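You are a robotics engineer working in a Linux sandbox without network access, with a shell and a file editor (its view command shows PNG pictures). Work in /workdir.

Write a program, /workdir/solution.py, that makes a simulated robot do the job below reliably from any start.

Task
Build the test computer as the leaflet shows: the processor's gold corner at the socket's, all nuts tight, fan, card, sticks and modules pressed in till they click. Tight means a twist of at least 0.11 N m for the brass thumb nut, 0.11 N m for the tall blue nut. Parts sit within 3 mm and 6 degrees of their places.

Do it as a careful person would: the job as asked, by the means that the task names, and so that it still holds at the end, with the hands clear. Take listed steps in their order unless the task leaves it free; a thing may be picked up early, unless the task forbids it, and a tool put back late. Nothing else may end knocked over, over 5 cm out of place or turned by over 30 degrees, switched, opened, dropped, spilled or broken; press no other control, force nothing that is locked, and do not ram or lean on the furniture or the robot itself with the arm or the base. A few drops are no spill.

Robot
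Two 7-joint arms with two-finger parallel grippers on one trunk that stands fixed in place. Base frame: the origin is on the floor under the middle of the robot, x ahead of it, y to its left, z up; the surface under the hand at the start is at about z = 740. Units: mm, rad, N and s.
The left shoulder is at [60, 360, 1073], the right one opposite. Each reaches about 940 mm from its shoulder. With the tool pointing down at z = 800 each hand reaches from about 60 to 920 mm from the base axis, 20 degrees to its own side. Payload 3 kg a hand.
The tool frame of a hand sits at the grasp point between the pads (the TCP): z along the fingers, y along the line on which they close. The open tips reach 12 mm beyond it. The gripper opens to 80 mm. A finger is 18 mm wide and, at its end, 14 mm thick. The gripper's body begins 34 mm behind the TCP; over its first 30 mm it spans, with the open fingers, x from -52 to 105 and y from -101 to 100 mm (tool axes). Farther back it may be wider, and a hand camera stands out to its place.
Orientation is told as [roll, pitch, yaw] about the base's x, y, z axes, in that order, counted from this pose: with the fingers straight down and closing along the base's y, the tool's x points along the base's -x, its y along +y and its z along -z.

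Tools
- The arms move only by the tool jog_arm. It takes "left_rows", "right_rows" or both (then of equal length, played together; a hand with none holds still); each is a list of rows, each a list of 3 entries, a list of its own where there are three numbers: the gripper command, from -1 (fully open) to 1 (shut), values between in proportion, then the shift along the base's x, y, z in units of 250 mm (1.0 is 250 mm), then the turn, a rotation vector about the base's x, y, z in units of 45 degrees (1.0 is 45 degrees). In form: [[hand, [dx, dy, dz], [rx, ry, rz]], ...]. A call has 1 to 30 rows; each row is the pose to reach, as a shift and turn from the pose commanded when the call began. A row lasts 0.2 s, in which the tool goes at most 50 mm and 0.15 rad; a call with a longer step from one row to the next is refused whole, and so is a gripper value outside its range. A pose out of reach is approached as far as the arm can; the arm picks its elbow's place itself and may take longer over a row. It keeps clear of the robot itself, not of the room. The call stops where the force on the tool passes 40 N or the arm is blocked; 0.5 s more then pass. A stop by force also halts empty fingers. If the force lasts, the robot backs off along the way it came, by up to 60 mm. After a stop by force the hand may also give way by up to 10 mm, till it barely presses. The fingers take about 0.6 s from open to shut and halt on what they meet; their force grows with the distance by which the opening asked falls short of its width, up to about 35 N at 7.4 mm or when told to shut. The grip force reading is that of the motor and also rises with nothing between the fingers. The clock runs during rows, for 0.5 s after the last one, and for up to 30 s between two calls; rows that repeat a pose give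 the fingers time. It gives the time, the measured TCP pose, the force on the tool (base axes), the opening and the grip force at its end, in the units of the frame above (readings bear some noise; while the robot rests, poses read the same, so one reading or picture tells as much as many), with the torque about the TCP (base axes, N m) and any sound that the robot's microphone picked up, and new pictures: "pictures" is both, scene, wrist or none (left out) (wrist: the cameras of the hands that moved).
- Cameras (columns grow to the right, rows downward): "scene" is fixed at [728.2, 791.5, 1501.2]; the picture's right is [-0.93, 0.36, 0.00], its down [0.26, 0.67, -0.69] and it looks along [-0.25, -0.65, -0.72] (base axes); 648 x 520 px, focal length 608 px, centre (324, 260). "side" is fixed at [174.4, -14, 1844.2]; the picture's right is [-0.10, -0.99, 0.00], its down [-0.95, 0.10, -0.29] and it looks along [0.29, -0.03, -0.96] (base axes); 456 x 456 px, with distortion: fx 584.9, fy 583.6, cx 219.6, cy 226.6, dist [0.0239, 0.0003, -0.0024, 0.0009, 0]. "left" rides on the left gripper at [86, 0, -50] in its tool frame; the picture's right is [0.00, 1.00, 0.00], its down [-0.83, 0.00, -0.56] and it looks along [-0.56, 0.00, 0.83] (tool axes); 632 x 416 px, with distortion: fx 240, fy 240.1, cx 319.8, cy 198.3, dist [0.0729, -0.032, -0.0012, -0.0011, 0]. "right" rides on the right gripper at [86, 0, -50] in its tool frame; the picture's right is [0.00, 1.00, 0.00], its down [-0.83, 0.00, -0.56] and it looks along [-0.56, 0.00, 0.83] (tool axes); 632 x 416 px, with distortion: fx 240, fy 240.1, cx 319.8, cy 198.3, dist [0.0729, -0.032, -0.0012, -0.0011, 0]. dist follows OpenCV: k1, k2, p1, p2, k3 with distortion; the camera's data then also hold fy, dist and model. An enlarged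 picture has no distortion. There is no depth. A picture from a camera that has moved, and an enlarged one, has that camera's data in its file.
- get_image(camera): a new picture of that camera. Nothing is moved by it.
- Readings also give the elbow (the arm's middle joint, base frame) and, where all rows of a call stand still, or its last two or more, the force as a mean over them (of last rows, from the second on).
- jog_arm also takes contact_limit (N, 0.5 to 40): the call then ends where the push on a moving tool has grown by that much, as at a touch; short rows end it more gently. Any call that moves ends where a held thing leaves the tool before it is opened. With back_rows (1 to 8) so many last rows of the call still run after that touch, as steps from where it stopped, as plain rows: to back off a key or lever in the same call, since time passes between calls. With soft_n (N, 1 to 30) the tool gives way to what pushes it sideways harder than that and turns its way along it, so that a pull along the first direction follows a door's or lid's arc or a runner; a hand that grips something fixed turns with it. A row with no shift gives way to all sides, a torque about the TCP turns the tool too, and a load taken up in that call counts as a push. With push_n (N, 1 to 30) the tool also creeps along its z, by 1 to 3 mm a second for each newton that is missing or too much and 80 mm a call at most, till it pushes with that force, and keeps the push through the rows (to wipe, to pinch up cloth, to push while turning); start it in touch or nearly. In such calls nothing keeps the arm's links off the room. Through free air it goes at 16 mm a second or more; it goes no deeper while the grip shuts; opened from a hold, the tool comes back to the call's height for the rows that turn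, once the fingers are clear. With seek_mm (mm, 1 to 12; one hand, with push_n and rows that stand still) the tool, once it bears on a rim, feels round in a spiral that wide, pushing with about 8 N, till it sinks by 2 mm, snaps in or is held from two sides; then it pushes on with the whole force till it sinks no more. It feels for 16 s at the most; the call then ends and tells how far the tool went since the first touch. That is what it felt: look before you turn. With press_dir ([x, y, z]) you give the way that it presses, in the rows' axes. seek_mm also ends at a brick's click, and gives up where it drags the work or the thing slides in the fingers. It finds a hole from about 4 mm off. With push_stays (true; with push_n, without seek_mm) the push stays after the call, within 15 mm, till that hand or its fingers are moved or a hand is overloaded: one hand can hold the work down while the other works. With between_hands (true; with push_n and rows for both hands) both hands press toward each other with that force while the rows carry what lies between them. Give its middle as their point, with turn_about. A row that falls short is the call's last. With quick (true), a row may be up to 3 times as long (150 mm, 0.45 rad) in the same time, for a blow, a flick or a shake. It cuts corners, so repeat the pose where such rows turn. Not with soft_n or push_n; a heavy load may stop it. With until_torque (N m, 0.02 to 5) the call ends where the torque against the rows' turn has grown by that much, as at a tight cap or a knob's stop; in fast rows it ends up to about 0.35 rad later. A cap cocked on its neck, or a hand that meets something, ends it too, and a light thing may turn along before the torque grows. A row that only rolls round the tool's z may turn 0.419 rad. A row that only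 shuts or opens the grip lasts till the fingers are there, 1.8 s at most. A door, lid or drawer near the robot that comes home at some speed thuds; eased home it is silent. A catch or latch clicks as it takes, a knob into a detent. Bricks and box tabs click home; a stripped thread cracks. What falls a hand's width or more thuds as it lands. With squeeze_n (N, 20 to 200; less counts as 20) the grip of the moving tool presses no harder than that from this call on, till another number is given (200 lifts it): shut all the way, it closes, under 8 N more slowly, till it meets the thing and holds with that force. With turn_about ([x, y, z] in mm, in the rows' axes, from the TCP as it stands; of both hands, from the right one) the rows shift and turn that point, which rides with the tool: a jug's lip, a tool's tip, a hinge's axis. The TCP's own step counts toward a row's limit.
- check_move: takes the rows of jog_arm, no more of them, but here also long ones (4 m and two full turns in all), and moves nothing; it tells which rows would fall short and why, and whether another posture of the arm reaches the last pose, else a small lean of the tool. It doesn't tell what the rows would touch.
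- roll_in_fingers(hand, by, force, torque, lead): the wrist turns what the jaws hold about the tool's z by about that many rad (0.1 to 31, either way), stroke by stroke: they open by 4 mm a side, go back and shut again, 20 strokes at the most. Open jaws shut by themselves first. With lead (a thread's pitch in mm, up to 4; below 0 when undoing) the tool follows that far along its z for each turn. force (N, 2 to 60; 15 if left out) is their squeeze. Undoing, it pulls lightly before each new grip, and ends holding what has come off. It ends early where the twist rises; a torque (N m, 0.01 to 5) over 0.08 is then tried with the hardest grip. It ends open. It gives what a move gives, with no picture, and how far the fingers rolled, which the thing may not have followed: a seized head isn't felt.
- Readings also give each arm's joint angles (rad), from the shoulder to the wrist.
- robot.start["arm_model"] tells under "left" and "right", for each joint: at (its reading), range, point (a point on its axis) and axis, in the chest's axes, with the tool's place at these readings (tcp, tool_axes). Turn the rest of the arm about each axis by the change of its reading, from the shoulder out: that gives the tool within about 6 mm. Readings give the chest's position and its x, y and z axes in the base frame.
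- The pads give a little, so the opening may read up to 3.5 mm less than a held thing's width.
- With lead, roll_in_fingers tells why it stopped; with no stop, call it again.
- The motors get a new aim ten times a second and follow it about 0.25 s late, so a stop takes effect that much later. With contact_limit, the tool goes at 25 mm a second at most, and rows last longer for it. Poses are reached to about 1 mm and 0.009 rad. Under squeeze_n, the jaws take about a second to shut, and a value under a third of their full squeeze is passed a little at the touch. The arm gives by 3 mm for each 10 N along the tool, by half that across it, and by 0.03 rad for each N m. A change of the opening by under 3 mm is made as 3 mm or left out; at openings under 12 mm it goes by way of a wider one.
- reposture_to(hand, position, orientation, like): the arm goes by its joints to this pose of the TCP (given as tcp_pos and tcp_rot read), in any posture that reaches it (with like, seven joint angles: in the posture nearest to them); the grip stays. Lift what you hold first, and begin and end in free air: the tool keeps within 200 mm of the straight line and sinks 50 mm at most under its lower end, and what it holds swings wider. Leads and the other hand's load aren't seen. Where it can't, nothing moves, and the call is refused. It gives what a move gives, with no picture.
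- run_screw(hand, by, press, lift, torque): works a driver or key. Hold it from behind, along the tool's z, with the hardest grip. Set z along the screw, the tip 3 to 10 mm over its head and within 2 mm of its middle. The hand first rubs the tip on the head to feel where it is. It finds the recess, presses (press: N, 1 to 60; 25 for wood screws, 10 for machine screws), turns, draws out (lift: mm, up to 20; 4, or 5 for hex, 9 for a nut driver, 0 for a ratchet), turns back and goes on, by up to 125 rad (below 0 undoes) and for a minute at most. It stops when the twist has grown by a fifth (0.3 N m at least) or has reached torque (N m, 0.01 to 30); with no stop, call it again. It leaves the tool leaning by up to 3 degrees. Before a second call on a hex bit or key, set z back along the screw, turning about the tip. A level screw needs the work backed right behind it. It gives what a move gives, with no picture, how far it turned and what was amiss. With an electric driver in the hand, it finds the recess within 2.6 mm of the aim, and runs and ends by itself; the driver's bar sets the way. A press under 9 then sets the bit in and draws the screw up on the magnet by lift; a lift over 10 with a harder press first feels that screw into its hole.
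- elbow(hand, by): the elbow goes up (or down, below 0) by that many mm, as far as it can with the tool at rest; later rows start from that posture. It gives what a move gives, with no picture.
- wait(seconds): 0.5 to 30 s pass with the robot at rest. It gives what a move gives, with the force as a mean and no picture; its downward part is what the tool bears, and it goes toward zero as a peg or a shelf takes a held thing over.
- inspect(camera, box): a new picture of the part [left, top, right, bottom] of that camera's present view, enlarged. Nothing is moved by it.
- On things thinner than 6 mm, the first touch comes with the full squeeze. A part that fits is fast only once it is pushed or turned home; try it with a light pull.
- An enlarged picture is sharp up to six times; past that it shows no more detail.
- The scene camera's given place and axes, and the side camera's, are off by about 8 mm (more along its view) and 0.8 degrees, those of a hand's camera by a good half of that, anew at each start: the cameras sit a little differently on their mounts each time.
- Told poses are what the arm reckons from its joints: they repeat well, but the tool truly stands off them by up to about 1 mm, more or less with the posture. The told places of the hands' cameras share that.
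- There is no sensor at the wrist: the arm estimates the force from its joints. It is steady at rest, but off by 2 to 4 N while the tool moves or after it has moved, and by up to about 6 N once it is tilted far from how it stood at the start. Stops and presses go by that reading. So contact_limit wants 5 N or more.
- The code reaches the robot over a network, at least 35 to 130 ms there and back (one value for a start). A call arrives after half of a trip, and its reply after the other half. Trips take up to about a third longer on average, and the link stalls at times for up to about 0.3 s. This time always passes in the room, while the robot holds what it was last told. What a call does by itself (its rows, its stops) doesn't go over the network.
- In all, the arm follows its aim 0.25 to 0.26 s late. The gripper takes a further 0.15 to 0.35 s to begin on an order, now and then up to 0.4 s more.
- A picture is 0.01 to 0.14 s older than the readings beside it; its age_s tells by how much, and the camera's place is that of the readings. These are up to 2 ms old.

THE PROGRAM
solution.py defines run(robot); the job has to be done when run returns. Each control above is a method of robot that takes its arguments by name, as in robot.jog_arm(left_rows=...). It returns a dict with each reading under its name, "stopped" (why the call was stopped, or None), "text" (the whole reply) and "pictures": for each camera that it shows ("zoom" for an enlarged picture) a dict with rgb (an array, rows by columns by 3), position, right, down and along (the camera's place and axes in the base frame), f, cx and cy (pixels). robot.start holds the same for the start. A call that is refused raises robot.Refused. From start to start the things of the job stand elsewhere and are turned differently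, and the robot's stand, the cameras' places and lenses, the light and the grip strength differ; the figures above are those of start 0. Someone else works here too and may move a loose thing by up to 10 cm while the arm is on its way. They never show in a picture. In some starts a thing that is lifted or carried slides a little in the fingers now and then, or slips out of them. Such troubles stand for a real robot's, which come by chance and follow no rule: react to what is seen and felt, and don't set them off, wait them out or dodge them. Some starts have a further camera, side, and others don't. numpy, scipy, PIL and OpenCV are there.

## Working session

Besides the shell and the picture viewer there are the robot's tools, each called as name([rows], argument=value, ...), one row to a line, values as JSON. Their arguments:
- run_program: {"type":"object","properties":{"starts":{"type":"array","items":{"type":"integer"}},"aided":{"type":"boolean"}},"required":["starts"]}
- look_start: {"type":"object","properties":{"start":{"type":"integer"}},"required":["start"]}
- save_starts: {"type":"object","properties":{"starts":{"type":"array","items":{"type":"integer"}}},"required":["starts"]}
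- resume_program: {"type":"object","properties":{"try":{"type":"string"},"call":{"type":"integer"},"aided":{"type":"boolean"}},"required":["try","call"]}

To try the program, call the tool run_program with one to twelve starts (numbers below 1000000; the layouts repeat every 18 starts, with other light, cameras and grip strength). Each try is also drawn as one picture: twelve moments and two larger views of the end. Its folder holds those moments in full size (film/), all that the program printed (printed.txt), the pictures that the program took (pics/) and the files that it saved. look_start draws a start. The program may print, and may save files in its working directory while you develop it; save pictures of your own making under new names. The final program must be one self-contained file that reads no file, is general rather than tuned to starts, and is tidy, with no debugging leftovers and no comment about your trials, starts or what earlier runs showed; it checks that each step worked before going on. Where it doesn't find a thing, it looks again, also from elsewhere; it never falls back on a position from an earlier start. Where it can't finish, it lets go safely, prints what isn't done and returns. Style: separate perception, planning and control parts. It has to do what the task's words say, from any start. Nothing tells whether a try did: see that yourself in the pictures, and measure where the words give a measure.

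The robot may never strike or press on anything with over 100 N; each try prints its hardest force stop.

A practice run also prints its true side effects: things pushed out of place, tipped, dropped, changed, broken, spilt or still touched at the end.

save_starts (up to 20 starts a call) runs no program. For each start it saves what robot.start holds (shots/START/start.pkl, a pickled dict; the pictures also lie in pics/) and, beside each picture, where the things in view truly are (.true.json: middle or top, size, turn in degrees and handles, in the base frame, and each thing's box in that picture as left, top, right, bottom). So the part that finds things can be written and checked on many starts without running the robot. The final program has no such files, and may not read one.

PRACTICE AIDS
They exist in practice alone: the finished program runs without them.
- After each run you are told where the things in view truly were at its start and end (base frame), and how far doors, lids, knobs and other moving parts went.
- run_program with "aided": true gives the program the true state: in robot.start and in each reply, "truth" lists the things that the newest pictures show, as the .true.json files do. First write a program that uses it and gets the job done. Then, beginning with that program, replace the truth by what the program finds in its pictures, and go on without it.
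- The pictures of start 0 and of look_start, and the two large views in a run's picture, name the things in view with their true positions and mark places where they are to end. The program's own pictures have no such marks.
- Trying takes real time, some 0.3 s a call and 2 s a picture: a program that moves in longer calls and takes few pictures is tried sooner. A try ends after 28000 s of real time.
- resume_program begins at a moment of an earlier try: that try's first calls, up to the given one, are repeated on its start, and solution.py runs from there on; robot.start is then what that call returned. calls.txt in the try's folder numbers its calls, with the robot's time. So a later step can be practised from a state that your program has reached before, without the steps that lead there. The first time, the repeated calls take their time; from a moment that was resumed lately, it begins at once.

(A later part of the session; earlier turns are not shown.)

View /workdir/runs/050_start272/film.png

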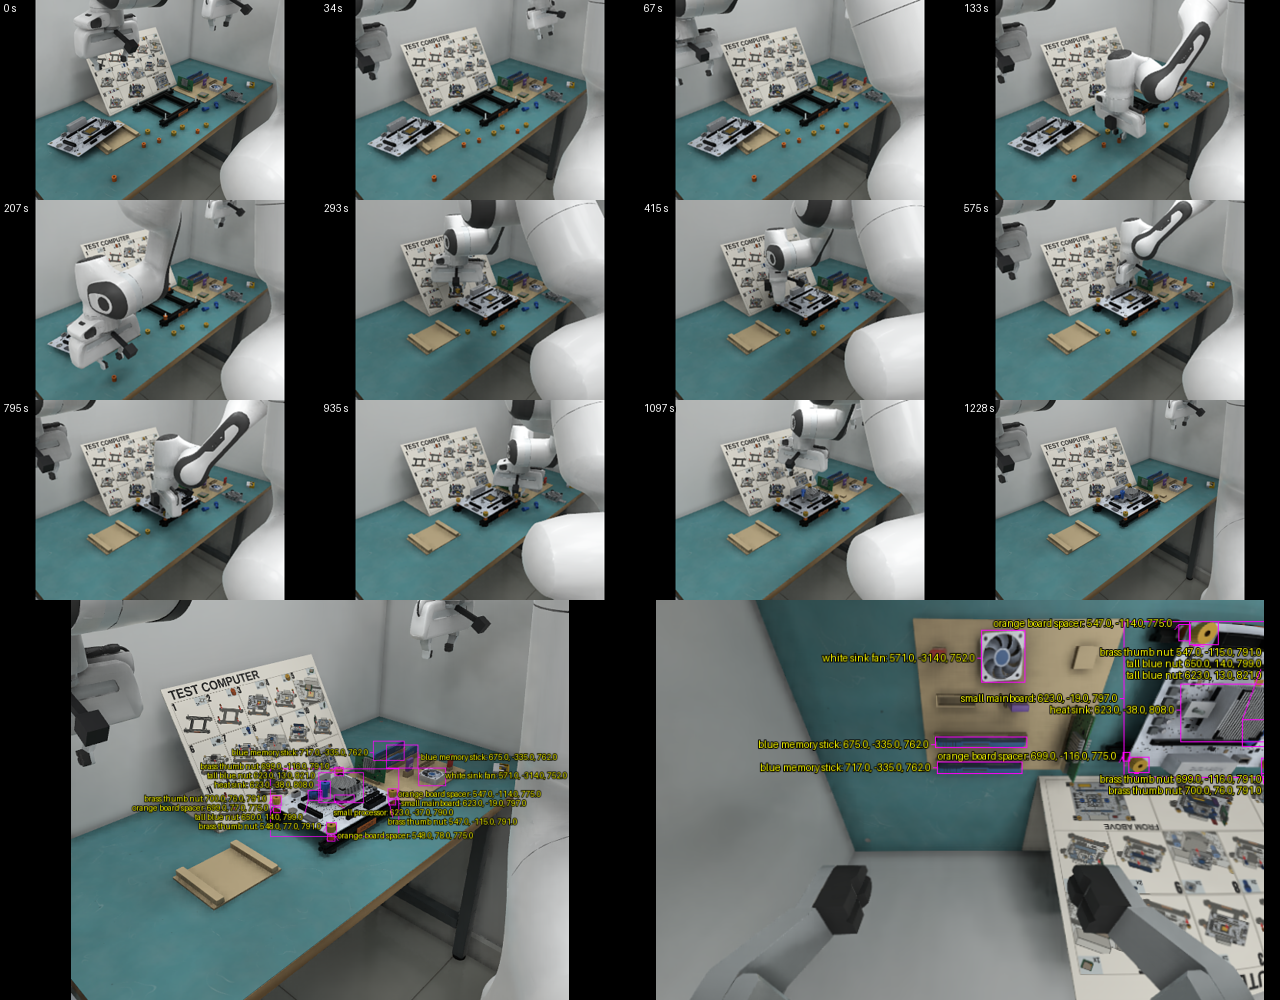

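View /workdir/runs/050_start276/film.png

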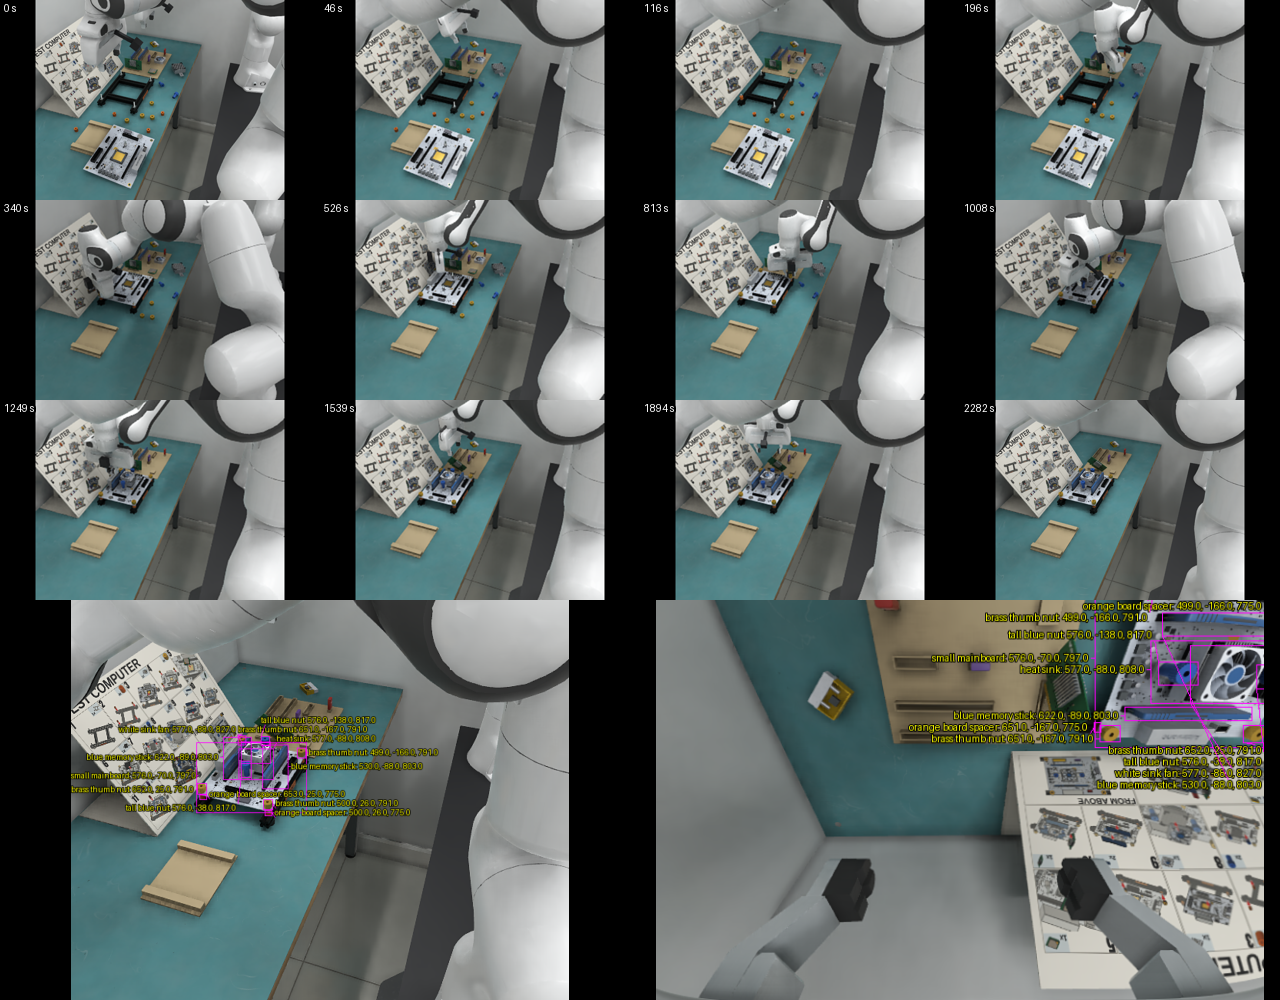

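```bash
cd /workdir; cat src/54_handling.py | sed -n 1,262p
```

```text
# ---------------------------------------------------------------------------
# Control: moving, taking and fitting parts
# ---------------------------------------------------------------------------

REST_POSES = {'left': tool_pose((620, 480, 1040)), 'right': tool_pose((620, -360, 1040))}
TOUCH_N, FEEL_N, PRESS_N = 6, 8, 30
THREAD_PITCH, NUT_TRAVEL = 0.8, 5.2
# A nut whose corners pry the shut pads apart by this much bears about twice the twist that counts as tight.
PRYING = 0.45


class Handling:
    """What the hands can do with the parts."""

    def __init__(self, link, hands, scene):
        self.link, self.hands, self.scene = link, hands, scene
        self.planner = Planner(scene, {side: hand.arm for side, hand in hands.items()})

    # Moving and looking

    def travel(self, hand, target, load=None, opening=None):
        """Go to a pose over all that stands in the way; the other hand makes room first."""
        for other in self.hands.values():
            if other is not hand and length(other.position - REST_POSES[other.side][:3, 3]) > 20:
                self.follow_route(other, REST_POSES[other.side])
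        self.planner.busy_side = hand.side
        self.follow_route(hand, target, load, opening)

    def follow_route(self, hand, target, load=None, opening=None):
        points = [body_skin()[::3], finger_skin(OPEN, 40.0, 0.0)[::3]]
        if load:
            points.append(carry(load.pose, load.thing.kind.skin))
        passage = self.planner.setting(load and load.thing).passage(
            hand.side, hand.joints, hand.aim, target, np.vstack(points), bool(load))
        rise, *stops = passage.stops[1:]
        if opening is not None:
            if length((rise - hand.aim)[:2, 3]) < 1 and length(turn_between(rise, hand.aim)) < 1:
                self.move(hand, rise)
            hand.opening = opening
        self.move(hand, rise, *stops, load=load)
        if passage.onward:
            hand.take_posture(passage.onward[0], passage.posture)
            self.move(hand, *passage.onward, load=load)

    def move(self, hand, *targets, load=None, **options):
        """A move through free air, which has to arrive."""
        stopped = hand.go(*targets, **options)['stopped']
        if not stopped and 3 < length(hand.position - targets[-1][:3, 3]) < 20 and length(hand.reading('ft_force')) < 8:
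            stopped = hand.go(targets[-1], **options)['stopped']
        if load:
            load.check()
        if length(hand.position - targets[-1][:3, 3]) > 4 or length(turn_between(hand.pose, targets[-1])) > 3:
            raise Trouble(f'the {hand.side} hand did not arrive: {stopped or "out of reach"}')

    def look_at(self, target, distance, **wishes):
        """Bring a camera to bear on a point; gives its hand."""
        stance = self.planner.setting().vantage(np.asarray(target, float), distance, **wishes)
        if stance.side is None:
            raise Trouble('no camera gets to see that place')
        self.travel(self.hands[stance.side], stance.tool, opening=OPEN)
        return self.hands[stance.side]

    def look_around(self, hand):
        view = hand.view()
        self.scene.take_in(view, hand.view)
        return view

    def examine(self, thing):
        """Look at a doubtful part from three sides; False if it is not there."""
        kind, spot, views = thing.kind, thing.middle, []
        for yaw in (-75, 0, 75):
            hand = self.look_at(spot, 170 + kind.radius, yaw=yaw, pitch=6)
            view = hand.view(spot + (kind.radius + 25) * STAR)
            views.append(view.behind(self.scene.blockers([thing])))
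        return resolve(views, self.scene, thing)

    def check_build(self, hand, place=None, load=None):
        if not measure_build(hand, self.scene, place, load):
            raise BuildMoved('the build is not where it was')

    # Taking and putting

    def carry_out(self, transfer):
        hand = self.hands[transfer.pick.side]
        if transfer.hold is None:
            return self.drag(hand, transfer)
        if transfer.place is BOARD_PLACE:
            self.travel(hand, shift(-60, 0, 120) @ transfer.put.tool, opening=OPEN)
            self.check_build(hand)
        load = self.pick(hand, transfer)
        places = self.scene.places_near(load.thing)
        if places and not self.comes_free(load):
            return self.seat(self.straighten, load, places[0], load.origin)
        try:
            self.move(hand, backed(hand.aim, 16), load=load, step=5)
            if transfer.handover:
                load = self.hand_over(load, self.hands[transfer.put.side], transfer.handover)
            if transfer.place:
                self.seat(self.insert, load, transfer.place, transfer.put.part)
            else:
                self.set_down(load, transfer.put.part)
        except Trouble:
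            self.planner.shunned += [transfer.pick, transfer.put]
            self.put_back(load)
            raise

    def drag(self, hand, transfer):
        """Draw a part along under the tips of the shut fingers."""
        start, end = transfer.pick.tool, transfer.put.tool
        self.planner.shunned.append(transfer.pick)
        self.travel(hand, shift(z=20) @ start, opening=0.0)
        self.scene.lose(transfer.thing)
        hand.go(shift(z=-3) @ start, step=3, contact_limit=TOUCH_N)
        hand.go(at_height(end, hand.aim[2, 3]), step=3, push_n=TOUCH_N)
        self.withdraw(hand)

    def pick(self, hand, transfer):
        """Measure a part from close by and shut the fingers on it."""
        thing, hold, stance = transfer.thing, transfer.hold, transfer.pick
        relief = self.planner.setting().relief
        outlook = lookout(stance.tool)
        self.planner.shunned.append(stance)
        self.travel(hand, shift(z=np.clip(8 - relief.sinking(outlook, hold.fingers, 4), 0, 40)) @ outlook,
                    opening=min(OPEN, hold.opening + 16))
        before, thing.doubtful = thing.pose, True
        if not thing.askew and not find_again(hand, self.scene, thing):
            self.scene.lose(thing)
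            self.look_around(hand)
            raise Trouble(f'the {thing.kind.name} is not where it was')
        pose = thing.pose @ inverse(before) @ stance.part
        tool = pose @ hold.tool
        blocked = -self.planner.setting(thing).relief.sinking(tool, hold.fingers, 0)
        if blocked > 1.5:
            raise Trouble(f'there is no room for the hand at the {thing.kind.name}')
        tool = shift(z=max(0.0, blocked)) @ tool
        hand.opening = hold.opening
        self.move(hand, backed(tool, 45), *[backed(tool, 26)] * 2)
        hand.go(*[backed(tool, height) for height in (4, 2.5, 1.2, 0)], step=5, contact_limit=10)
        if hand.position[2] - tool[2, 3] > 2.5:
            raise Trouble(f'the fingers met something at the {thing.kind.name}')
        unstrained = hand.position
        hand.set_fingers(0)
        less, more = (0.55 * hold.pinch.width, 4) if hold.pinch.rough else (3.5, 1.5)
        if not -less < hand.width - hold.pinch.width < more or (thing.fallen and length(hand.reading('ft_force')) > 22):
            hand.set_fingers(hold.opening)
            raise Trouble(f'the fingers did not get the {thing.kind.name}')
        self.planner.shunned.pop()
        thing.doubtful = False
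        return Load(hand, thing, hold, hand.give_in(unstrained) @ pose, self.scene.screens)

    def hand_over(self, load, taker, handover):
        """Pass a part to the other hand; gives that hand's load."""
        giver, hold = load.hand, handover.hold

        def aside(hand, tool):
            return shift(y=210 * hand.arm.sign) @ tool @ shift(z=-70)

        self.travel(giver, aside(giver, handover.part @ load.hold.tool), load)
        self.follow_route(taker, aside(taker, handover.part @ hold.tool), opening=hold.opening + 10)
        if load.update() > 8:
            raise Trouble(f'the {load.thing.kind.name} has slid too far to be handed over')
        giving, taking = handover.part @ inverse(load.pose), handover.part @ hold.tool
        try:
            self.move(giver, giving, giving, load=load)
            self.move(taker, *[taking @ shift(z=-45)] * 2)
            self.move(taker, taking, step=5, contact_limit=10, load=load)
            taker.set_fingers(0)
            if not -3.5 < taker.width - hold.pinch.width < 2.5:
                raise Trouble(f'the other hand did not get the {load.thing.kind.name}')
            grasp = inverse(taker.pose) @ giver.pose @ load.pose
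            giver.set_fingers(load.hold.release)
        except Trouble:
            taker.set_fingers(hold.opening + 10)
            taker.go(taker.aim @ shift(z=-50), aside(taker, taking))
            giver.go(aside(giver, giving))
            raise
        giver.go(giving @ shift(z=-70), aside(giver, giving), step=25)
        taker.go(aside(taker, taking))
        return Load(taker, load.thing, hold, taker.pose @ grasp)

    def lower(self, load, goal, entry, enough=0.0):
        """Bring a part down toward its goal till it touches; gives how far above that it is.

        The fingers keep off the work, if the part gets low enough without that.
        """
        hand, tool = load.hand, goal @ inverse(load.pose)
        start = shift(z=entry + 6) @ tool
        sinking = self.planner.setting(load.thing).relief.sinking(start, load.hold.fingers)
        if sinking < -1:
            raise Trouble(f'there is no room to put the {load.thing.kind.name}')
        self.move(hand, start, start, load=load, step=20)
        sinking += -1.0 if entry + 7 - sinking < enough else 1.5
        hand.go(shift(z=-np.clip(sinking, 0, entry + 8.5)) @ start, step=3, contact_limit=TOUCH_N)
        return self.height(load, goal)

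    def height(self, load, goal):
        load.check()
        return (load.hand.pose @ load.pose)[2, 3] - goal[2, 3]

    def let_go(self, load):
        hand = load.hand
        hand.set_fingers(load.hold.release)
        if hand.width > load.hold.release + 1:
            hand.set_fingers(hand.width + 8)
        self.withdraw(hand)

    def withdraw(self, hand):
        """Up from the work, to where the camera sees it well."""
        work = hand.aim
        self.move(hand, *[backed(work, 28)] * 2, lookout(work), step=14)

    def set_down(self, load, goal):
        """Put a part on the bench, or back into its holder."""
        hand, thing, rough = load.hand, load.thing, load.hold.pinch.rough
        slotted = thing.kind in KEYED and goal[2, 2] > 0.9
        entry = 16 if rough or slotted else 4
        self.travel(hand, shift(z=entry + 25) @ goal @ inverse(load.pose), load)
        if not rough:
            load.update()
        if self.lower(load, goal, entry) > 5 and slotted:
            hand.seek(FEEL_N)
        if self.height(load, goal) > 6 and not rough:
            raise Trouble(f'the {thing.kind.name} met something on its way down')
        thing.pose = at_height(hand.pose @ load.pose, goal[2, 3])
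        self.let_go(load)
        if rough or not find_again(hand, self.scene, thing):
            self.scene.lose(thing)

    def put_back(self, load):
        """After a trouble: return the part to where it came from or to a free spot, or else forget where it is."""
        hand, thing = load.hand, load.thing
        if load.held and load.origin[2, 3] < TABLE + 100:
            with contextlib.suppress(Trouble):
                self.set_down(load, load.origin)
        if load.held:
            spare = self.planner.setting(thing).laying(thing, hand.side, load.hold)
            with contextlib.suppress(Trouble):
                if spare.side:
                    self.set_down(load, spare.part)
        if load.held:
            hand.go(at_height(hand.aim, TABLE), step=4, contact_limit=TOUCH_N)
        if hand.opening == 0:
            thing.pose = hand.pose @ load.pose
            hand.set_fingers(load.hold.release)
            self.scene.lose(thing)

    def seat(self, bring_in, load, place, planned):
        """Get a part onto its stud or into its slot and let go; it may also have clicked or slipped into it."""
        hand, thing, clicks = load.hand, load.thing, self.link.clicks
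        spin = inverse(self.planner.goal(place)) @ planned
        spin = turn(z=min(thing.kind.turns, key=lambda yaw: abs(wrap(yaw - heading(spin[:, 0])))))
        try:
            bring_in(load, place, spin)
        except Trouble:
            off = (hand.pose @ load.pose - self.scene.pose_of(place))[:3, 3]
            if length(off[:2]) > 15 or (load.held and self.link.clicks == clicks):
                raise
        thing.pose = self.scene.pose_of(place) @ spin
        thing.place, thing.done = place, place.fixing == 'press' and self.link.clicks > clicks
        self.let_go(load)
        self.check_seated(hand, thing)
```

```bash
cd /workdir; cat src/52_eyes.py src/34_find.py
```

```text
# ---------------------------------------------------------------------------
# Control: looking and measuring
# ---------------------------------------------------------------------------

def measure_leaflet(hand, tray):
    """The pose of the leaflet's stand, from as many views as that takes."""
    views = []
    for y in (60, 330, 200, 420):
        hand.go(tool_pose(carry(tray, (-70, y, 290)), 0, 12))
        views.append(hand.view())
        score, pose = find_leaflet(views, tray)
        if len(views) > 1 and score > FOUND:
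            return pose
    raise Trouble('the leaflet is not to be seen')


def find_again(hand, scene, thing):
    """Measure a loose part closely; False if it is not where it was."""
    kind = thing.kind
    view = hand.view(surroundings(kind, thing.pose, 14)).behind(scene.blockers([thing]))
    tilts = 3 * (kind is BOARD)
    merit, pose = judge([view], kind, thing.pose, loose_doubt(kind, thing.pose, 4, 4, tilts))
    merit, pose = judge([view], kind, pose, loose_doubt(kind, pose, 1, 1, tilts / 3))
    if merit > STILL_THERE:
        thing.pose = pose
    return merit > STILL_THERE


def resolve(views, scene, thing):
    """Settle from several views whether a doubtful part lies flat or askew; False if it is not there at all."""
    kind = thing.kind

    def usable(view):
        return scene.unexplained(view, kind.tints[:1], thing) & ~cover(view, moved(*view.blockers[0]), 2)

    def likelihood(fit):
        return fit[0] + 0.04 * (kind not in SQUAT and np.trace(fit[1][:3, :3]) > 2.8)

    fits = [identify_askew(views, kind, thing.middle, usable), judge(views, kind, thing.pose, (3,) * 6)]
    fits += [judge(views, kind, shift(z=place.entry / 2) @ scene.pose_of(place), (5, 5, 5, 8, 8, 8))
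             for place in scene.places_near(thing)]
    if kind in KEYED + SQUAT:
        twin = turn(z=180) if kind in KEYED else somersault(kind.middle)
        fits.append(judge(views, kind, max(fits, key=leading)[1] @ twin, (1,) * 6))
    free = max(fits, key=likelihood)
    flat = max((judge(views, kind, pose, loose_doubt(kind, pose, 3, 3))
                for pose in (scene.settled(kind, thing.pose), scene.settled(kind, free[1]))), key=likelihood)
    tilted = free[0] > flat[0] + 0.08
    merit, pose = free if tilted else flat
    thing.pose, thing.doubtful = tab_sided(views, kind, pose) if kind in UNMARKED else pose, False
    thing.askew = thing.pose[2, 2] < 0 if kind in KEYED and abs(thing.pose[2, 2]) > 0.9 else tilted
    return merit > STILL_THERE


def measure_build(hand, scene, place=None, load=None):
    """Measure where the build stands, most closely about a place; False if it is not about where it was."""
    base, solids = scene.base, scene.base.kind.solids

    def view_of(points):
        view = hand.view(points, load and (load.thing.kind.bodies, load.pose))
        return view.behind(scene.blockers([base, load and load.thing]))

    views = [view_of(surroundings(base.kind, base.pose, 10))]
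    fits = [fit_shape([(views[0], solids)], base.pose, (reach, reach, 0, 0, 0, 1 + reach / 4), rounds=4)
            for reach in (4, 14, 35)]
    pose, score = max(fits, key=lambda fit: fit[1] - length((fit[0] - base.pose)[:2, 3]) / 300)
    if score < (STILL_THERE if length((pose - base.pose)[:2, 3]) < 4 else BUILD_FOUND):
        return False
    scene.move_build(pose)
    if place is not None:
        views.append(view_of(carry(scene.pose_of(place), [(x, y, 0) for x in (-30, 30) for y in (-45, 45)])))
    scene.move_build(fit_shape([(view, solids) for view in views], pose, (1.5, 1.5, 0, 0, 0, 0.5), rounds=2)[0])
    return True


def find_build(hand, scene):
    """Look for the build all round where it was; False if it is not to be seen."""
    base = scene.base
    view = hand.view()
    for x, y in sorted(itertools.product((0, -60, 60), (0, -60, 60, -110, 110)), key=length):
        pose, score = fit_shape([(view, base.kind.solids)], shift(x, y) @ base.pose, (35, 35, 0, 0, 0, 15), rounds=4)
        if score > BUILD_FOUND:
            scene.move_build(pose)
            return True
    return False


def measure_seated(hand, scene, thing, highest):
    """The score of a part in its place and its pose there, up to so high above its seat."""
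    kind, seat = thing.kind, scene.pose_of(thing.place)
    seat = min(alike(kind, seat), key=lambda pose: length(turn_between(pose, thing.pose)))
    points = np.vstack([surroundings(kind, shift(z=height) @ seat, 8) for height in (0, highest)])
    view = hand.view(points).behind(scene.blockers([thing]))

    def fit(pose, doubt):
        return refit([view], kind.against_board, pose, level_frame(kind, pose), doubt, most=350)

    fits = [fit(shift(z=height) @ seat, (0.3, 0.3, 3, 0, 0, 0)) for height in np.arange(0, highest + 1, 5)]
    pose = max(fits, key=lambda fit: fit[1] - abs((fit[0] - thing.pose)[2, 3]) / 80)[0]
    pose, score = fit(pose, (1.5, 1.5, 0, 1.5, 1.5, 0 if kind.round else 3))
    return score, pose


class Sighting:
    """A picture of a held part, with the pose in the tool's axes that fits it best, and the edges that it shows.

    The part is free to have slid and turned between the pads, by about doubt from the guess.
    """

    def __init__(self, hand, kind, guess, doubt, screens=()):
        self.view = hand.view(surroundings(kind, hand.pose @ guess, 10)).behind([(screens, np.eye(4))])
        self.kind, self.tool = kind, hand.pose
        self.pose, self.score = self.locate(kind.against_board, guess, doubt)
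        self.pose = self.pose if self.score > STILL_THERE else guess
        self.edges = imprint(self.view, kind, self.tool @ self.pose)

    def fit(self, shape, guess, doubt, rounds):
        pose, score = refit([self.view], shape, self.tool @ guess, self.tool, doubt, rounds=rounds)
        return inverse(self.tool) @ pose, score

    def locate(self, shape, guess, doubt):
        swivel = 0.5 * doubt * (self.kind is BOARD)
        rough, _ = self.fit(shape, guess, (doubt, 0, doubt, swivel, 1.5 * doubt, swivel), 3)
        return self.fit(shape, rough, (1, 0.4, 1, 0.4, 1.5, 0.4), 2)

    def agreement(self, shape, pose):
        return self.fit(shape, pose, (0.25, 0.25, 0.25, 0, 0, 0), 1)[1]

    def lead_over(self, other):
        """How much better this picture agrees with its own pose than with that of another."""
        return self.score - self.agreement(self.kind.against_board, other.pose)

    def slide_since(self, old):
        """How the part has moved in the tool since an older picture; None if it has not.

        The old picture's own edges tell that best, but on a round part most of them are mere glints.
        """
        if old.edges:
            poses = [self.locate(old.edges, guess, doubt)[0] for guess, doubt in ((old.pose, 5), (self.pose, 1.5))]
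            following, followed = max(((self.agreement(old.edges, pose), pose) for pose in poses), key=leading)
            if self.agreement(old.edges, old.pose) > max(0.3, following - 0.1):
                return None
            if following > 0.45 and not self.kind.round:
                return followed @ inverse(old.pose)
        if self.score > STILL_THERE and min(self.lead_over(old), old.lead_over(self)) > 0.15:
            return self.pose @ inverse(old.pose)
        return None


class Load:
    """A part in a hand: pose is its pose in the tool's axes, kept up by looking at it."""

    def __init__(self, hand, thing, hold, pose, screens=()):
        self.hand, self.thing, self.hold, self.width = hand, thing, hold, hand.width
        self.origin = pose
        self.pose = self.centred(inverse(hand.pose) @ pose)
        self.sighting = Sighting(hand, thing.kind, self.pose, 2, screens)

    def centred(self, pose):
        """The pose as the pads leave it: midway between them and square to them."""
        spot, axis = carry(pose, self.hold.pinch.spot), pose[:3, :3] @ self.hold.pinch.axis
        squaring = np.eye(4) if self.thing.kind is BOARD else aligning(axis, (0, np.sign(axis[1]), 0))
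        return shift(spot[0], 0, spot[2]) @ squaring @ shift(*-spot) @ pose

    @property
    def held(self):
        return self.hand.opening == 0 and self.hand.width > (1.0 if self.hold.pinch.rough else max(2.0, self.width - 4))

    def check(self):
        if not self.held:
            raise Trouble(f'the {self.thing.kind.name} slipped out of the fingers')

    def update(self):
        """Look at the part and take account of any sliding; gives how far that has moved its corners."""
        before, old, corners = self.pose, self.sighting, self.thing.kind.corners
        new = Sighting(self.hand, self.thing.kind, old.pose, 5)
        slide = new.pose @ inverse(before) if old.score < STILL_THERE and new.score > FOUND else new.slide_since(old)
        if slide is not None:
            self.sighting, self.pose = new, self.centred(slide @ before)
        return np.linalg.norm(carry(before, corners) - carry(self.pose, corners), axis=1).max()


# ---------------------------------------------------------------------------
# Perception: finding parts by their colours and shapes
# ---------------------------------------------------------------------------

# Merits: enough for a closer look, to confirm a known part, and to count a thin or a stout part as found.
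WORTH_A_LOOK, STILL_THERE, THIN_FOUND, FOUND = 0.25, 0.36, 0.42, 0.52
BUILD_FOUND = 0.55


def level_frame(kind, pose):
    """Level axes at a part's middle."""
    return shift(*carry(pose, kind.middle))


def refit(views, solids, pose, frame, doubt, **options):
    """fit_shape with the doubt given along and about the axes of another frame."""
    local = moved(solids, inverse(frame) @ pose)
    fitted, score = fit_shape([(view, local) for view in views], frame, doubt, **options)
    return fitted @ inverse(frame) @ pose, score


def paint(image, pixels, value):
    hull = cv2.convexHull(np.round(np.clip(pixels, -4000, 4000) * 16).astype(np.int32))
    cv2.fillConvexPoly(image, hull, value, shift=4)


def cover(view, solids, grow=0.0):
    """The pixels that these solids take up, grown by some pixels."""
    mask = np.zeros(view.rgb.shape[:2], np.uint8)
    for solid in solids:
        points = np.linspace(solid.starts, solid.ends, 2 if solid.radius < 60 else 12).reshape(-1, 3)
        points = points[(points - view.eye) @ view.camera[:3, 2] > 5]
        if len(points) > 2:
            paint(mask, view.project(points), 1)
    size = 2 * int(round(grow)) + 1
    return cv2.dilate(mask, cv2.getStructuringElement(cv2.MORPH_ELLIPSE, (size, size))) > 0


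class Patch:
    """The part of a view about a place, scaled down, for matching a kind's colours in many poses."""

    def __init__(self, view, kind, place, reach, usable):
        self.view, self.kind = view, kind
        native = view.focal / max((place - view.eye) @ view.camera[:3, 2], 20.0)
        self.zoom = min(2.0, np.clip(kind.radius * 0.9, 18, 50) / (kind.radius * native))
        slant = length(place - view.eye) * native / view.focal
        self.inner = int(native * self.zoom * kind.radius * slant) + 6
        self.margin = int(np.ceil(native * self.zoom * reach))
        self.middle = view.project(place)
        steps = np.arange(-self.inner - self.margin, self.inner + self.margin + 1) / self.zoom
        grid = np.stack(np.meshgrid(steps, steps), -1) + self.middle
        self.usable = read(usable.astype(np.float32), grid) * view.inside(grid)
        self.tints = {tint: read(cv2.GaussianBlur(view.tint(tint), (0, 0), 0.4 / self.zoom), grid) * self.usable
                      for tint in {solid.tint for solid in kind.solids} - {None}}

    def labels(self, pose):
        """A picture of which solid shows where, counted from 1."""
        image = np.zeros((2 * self.inner + 1,) * 2, np.uint8)
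        eye = carry(inverse(pose), self.view.eye)
        corners = [carry(pose, solid.corners) for solid in self.kind.solids]
        order = np.argsort([np.inf if solid.flat else points[:, 2].max()
                            for points, solid in zip(corners, self.kind.solids)], kind='stable')
        for index in order:
            solid = self.kind.solids[index]
            if not solid.flat or (solid.normals[-2] @ eye > solid.levels[-2] and not any(
                    body.hides(eye, solid.middle[None], -0.1)[0] for body in self.kind.bodies[:3])):
                paint(image, (self.view.project(corners[index]) - self.middle) * self.zoom + self.inner, int(index) + 1)
        return image

    def agreement(self, pose):
        """The share of the part's pixels that have the colour which they should have."""
        shown = np.array([None, *[solid.tint for solid in self.kind.solids]])[self.labels(pose)]
        inner = [cv2.erode((shown == tint).astype(np.uint8), np.ones((3, 3))) > 0 for tint in self.tints]
        return sum(image[own].sum() for own, image in zip(inner, self.tints.values())) / max(1, np.sum(inner))

    def match(self, pose):
        """The best agreement of the colours near this pose, up to 1, and the pose shifted to there."""
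        labels = self.labels(pose)
        shown = np.array([None, *[solid.tint or 'any' for solid in self.kind.solids]])
        total, weights = 0.0, 1e-6
        for tint, image in self.tints.items():
            own = (shown == tint)[labels]
            ring = (cv2.dilate(own.astype(np.uint8), np.ones((7, 7))) > 0) & ~own & ~(shown == 'any')[labels]
            if own.sum() > 3 and ring.any():
                weight = np.sqrt(own.sum()) * (1.0 if tint in HUES else 0.6)
                pattern = (own / own.sum() - ring / ring.sum()).astype(np.float32)
                total = total + weight * cv2.matchTemplate(image, pattern, cv2.TM_CCORR)
                weights += weight
        _, best, _, spot = cv2.minMaxLoc(np.atleast_2d(total / weights))
        middle = carry(pose, self.kind.middle)
        pixel = self.view.project(middle) + (np.array(spot) - self.margin) / self.zoom
        return best, shift(*self.view.on_level(pixel, middle[2]) - middle) @ pose


def patch_at(view, kind, pose):
    return Patch(view, kind, carry(pose, kind.middle), 0, np.ones(view.rgb.shape[:2]))


def colour_score(view, kind, pose):
    return patch_at(view, kind, pose).match(pose)[0]


def blobs(view, kind, tints, usable):
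    """The middles of those patches of these colours that are large enough for a kind, the largest first."""
    found = []
    for tint in tints:
        mask = (view.tint(tint) > 0.5) & usable
        _, _, stats, middles = cv2.connectedComponentsWithStats(mask.astype(np.uint8))
        size = max(solid.radius for solid in kind.solids if solid.tint == tint)
        for area, middle in zip(stats[1:, cv2.CC_STAT_AREA], middles[1:]):
            scale = view.focal / ((view.on_level(middle, TABLE + 10) - view.eye) @ view.camera[:3, 2])
            if area > max(12, min(0.3 * size ** 2, 6 * size) * scale ** 2):
                found.append((area, middle, np.sqrt(area) / scale))
    return [entry[1:] for entry in sorted(found, key=lambda entry: -entry[0])[:kind.count + 5]]


def guesses(view, kind, pixel, spread, usable, support):
    """The scores and poses that best match a patch of colour; support gives the height to rest on."""
    ground = view.on_level(pixel, TABLE + 10)
    for _ in range(2):
        level = support(ground, kind)
        ground = view.on_level(pixel, level + min(kind.middle[2], 15))
    patch = Patch(view, kind, ground, 0.5 * max(kind.radius, spread) + 4, usable)
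    trials = []
    for index, rest in enumerate(kind.rests):
        period = 360 // len(kind.turns) if abs(rest[2, 2]) > 0.9 else 360
        step = 6 if kind.radius > 45 else 12
        for yaw in [0] if period < 90 else np.arange(-period / 2, period / 2, step):
            place = view.on_level(pixel, level + carry(rest, kind.middle)[2])
            score, pose = patch.match(shift(*place[:2], level) @ turn(z=yaw) @ rest)
            trials.append((score, index, yaw, period, pose))
    best = []
    for trial in sorted(trials, key=lambda trial: -trial[0]):
        rivals = [other for other in best if other[1] == trial[1]]
        if len(rivals) < 3 and all(abs(wrap(trial[2] - other[2], trial[3])) > 30 for other in rivals):
            best.append(trial)
    return [(trial[0], trial[4]) for trial in best[:5] if trial[0] > best[0][0] - 0.15]


def loose_doubt(kind, pose, shifts, turns, tilts=0.0):
    """How unsure a pose is in level axes; a round part that stands has no yaw to find."""
    standing = kind.round and abs(pose[2, 2]) > 0.9
    return shifts, shifts, 0.7 * tilts, tilts, tilts, 0 if standing else turns


def judge(views, kind, pose, doubt):
    """A part's merit by edges and colours, up to 1, and its pose fitted from a guess."""
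    pose, score = refit(views, kind.solids, pose, level_frame(kind, pose), doubt, most=350)
    return (score + np.mean([colour_score(view, kind, pose) for view in views])) / 2, pose


def identify(view, kind, pixel, usable, support):
    """The merit and pose of the part of this kind that best explains what lies at a pixel.

    In doubt a part is taken to stand, and a keyed one to stand the way round that it is fitted.
    """
    def likelihood(fit):
        merit, pose = fit
        if kind in KEYED:
            merit += patch_at(view, kind, pose).agreement(pose) + 0.05 * (np.trace(pose[:3, :3]) > 2.9)
        return merit + 0.03 * (pose[2, 2] > 0.9)

    found, tilts = [], 7 * (kind is BOARD)
    for _, pose in guesses(view, kind, pixel, 0, usable, support):
        fit = judge([view], kind, pose, loose_doubt(kind, pose, 2 + kind.radius / 18, 5, tilts))
        found.append(judge([view], kind, fit[1], loose_doubt(kind, pose, 3, 1.5, 3)) if tilts else fit)
    if kind in KEYED:
        flipped = max(found, key=likelihood)[1] @ turn(z=180)
        found.append(judge([view], kind, flipped, loose_doubt(kind, flipped, 2, 2)))
    if kind in UNMARKED:
        found += [(merit, pose @ turn(z=180)) for merit, pose in found]
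    return max(found, key=likelihood)


def tab_sided(views, kind, pose):
    """A module's pose, turned end over end if the views show its connector tab at the other end."""
    body, tab = map(copy.copy, kind.solids)
    body.show, tab.show = 'none', 'outline'
    turned = pose @ somersault(body.middle)
    own, other = (refit(views, [body, tab], guess, guess, (0.7, 0.7, 0.7, 0, 0, 0), rounds=1)[1]
                  for guess in (pose, turned))
    return turned if other > max(own, THIN_FOUND) else pose


def crossing(views, points):
    """Where the rays from each view through its point come nearest to one another, and by how much they miss."""
    rays = [unit(point - view.eye) for view, point in zip(views, points)]
    planes = [1.001 * np.eye(3) - np.outer(ray, ray) for ray in rays]
    spot = np.linalg.solve(sum(planes), sum(plane @ point for plane, point in zip(planes, points)))
    return spot, max(length(plane @ (spot - point)) for plane, point in zip(planes, points))


def identify_askew(views, kind, spot, usable):
    """The merit and pose of a part that lies anyhow about a spot, from close views from several sides."""
    patches = [Patch(view, kind, spot, 14 + 0.3 * kind.radius, usable(view)) for view in views]
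    random = np.random.default_rng(1)

    def trial(orientation):
        pose = placed(orientation, spot) @ shift(*-kind.middle)
        scores, poses = zip(*(patch.match(pose) for patch in patches))
        middle, miss = crossing(views, [carry(shifted, kind.middle) for shifted in poses])
        return np.mean(scores) - miss / (10 + kind.radius), shift(*middle - spot) @ pose

    def refined(fit):
        for spread in (14, 9, 6, 3):
            fit = max([fit] + [trial(turn(*random.normal(0, spread, 3)) @ fit[1]) for _ in range(14)], key=leading)
        return judge(views, kind, judge(views, kind, fit[1], (3, 3, 3, 5, 5, 5))[1], (1, 1, 1, 2, 2, 2))

    trials = [trial(turn(*vector)) for vector in Rotation.random(800, random).as_rotvec(degrees=True)]
    return max(map(refined, sorted(trials, key=leading)[-10:]), key=leading)


def imprint(view, kind, pose):
    """The crisp edges that a view shows on a part, as a shape in the part's axes; it is empty if they are few."""
    image = cv2.GaussianBlur(np.sqrt(view.rgb + 15), (0, 0), 1.5)
    slopes = np.stack([cv2.Sobel(image, cv2.CV_32F, *way) / 8 for way in ((1, 0), (0, 1))], -1)
    slopes = np.take_along_axis(slopes, np.linalg.norm(slopes, axis=3).argmax(2)[..., None, None], 2)[:, :, 0]
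    edges = cv2.Canny(*np.int16(1000 * slopes).transpose(2, 0, 1), 70, 130, L2gradient=True) > 0
    rows, columns = np.nonzero(edges & cover(view, moved(kind.bodies, pose), 8))
    pixels, along = np.c_[columns, rows], unit(slopes[rows, columns, ::-1] * (1, -1))
    camera = inverse(pose) @ view.camera
    eye = camera[:3, 3]
    rays = [carry(camera, np.c_[(spots - view.centre) / view.focal, np.ones(len(rows))] * 500) - eye
            for spots in (pixels - 1.5 * along, pixels + 1.5 * along)]
    shares = np.ones(len(rows))
    for margin in (0.0, 0.7):
        entries = np.min([body.entries(eye, eye + rays[0], margin) for body in kind.bodies], 0)
        shares = np.where(shares < 1, shares, entries)
    starts, ends = (eye + ray * shares[:, None] for ray in rays)
    own = (shares < 1) & ~view.hidden(carry(pose, starts), 1.2)
    sectors = np.round(np.arctan2(*along.T) / np.pi * 4) % 4
    chosen = [np.flatnonzero(own & (sectors == sector)) for sector in range(4)]
    chosen = np.concatenate([indices[::1 + len(indices) // 110] for indices in chosen])
    return [Seam(starts[chosen], ends[chosen])] if len(chosen) > 40 else []


def surroundings(kind, pose, margin):
    """Points that frame a part with a margin."""
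    return (carry(pose, kind.corners)[:, None] + margin * STAR).reshape(-1, 3)


def search(view, closer, kind, usable, support, ground=True):
    """Yields the merit and pose of each patch that could be a part of this kind.

    closer gives an enlarged view about some points and usable the pixels of a view that may count;
    ground marks the pixels where a patch may lie.
    """
    for pixel, spread in blobs(view, kind, kind.tints, usable(view) & ground):
        score, pose = guesses(view, kind, pixel, spread, usable(view), support)[0]
        if score > WORTH_A_LOOK and view.inside(view.project(carry(pose, kind.skin)), 2).mean() > 0.97:
            close = closer(surroundings(kind, pose, 10 + 0.2 * kind.radius))
            yield identify(close, kind, close.project(carry(pose, kind.middle)), usable(close), support)
```

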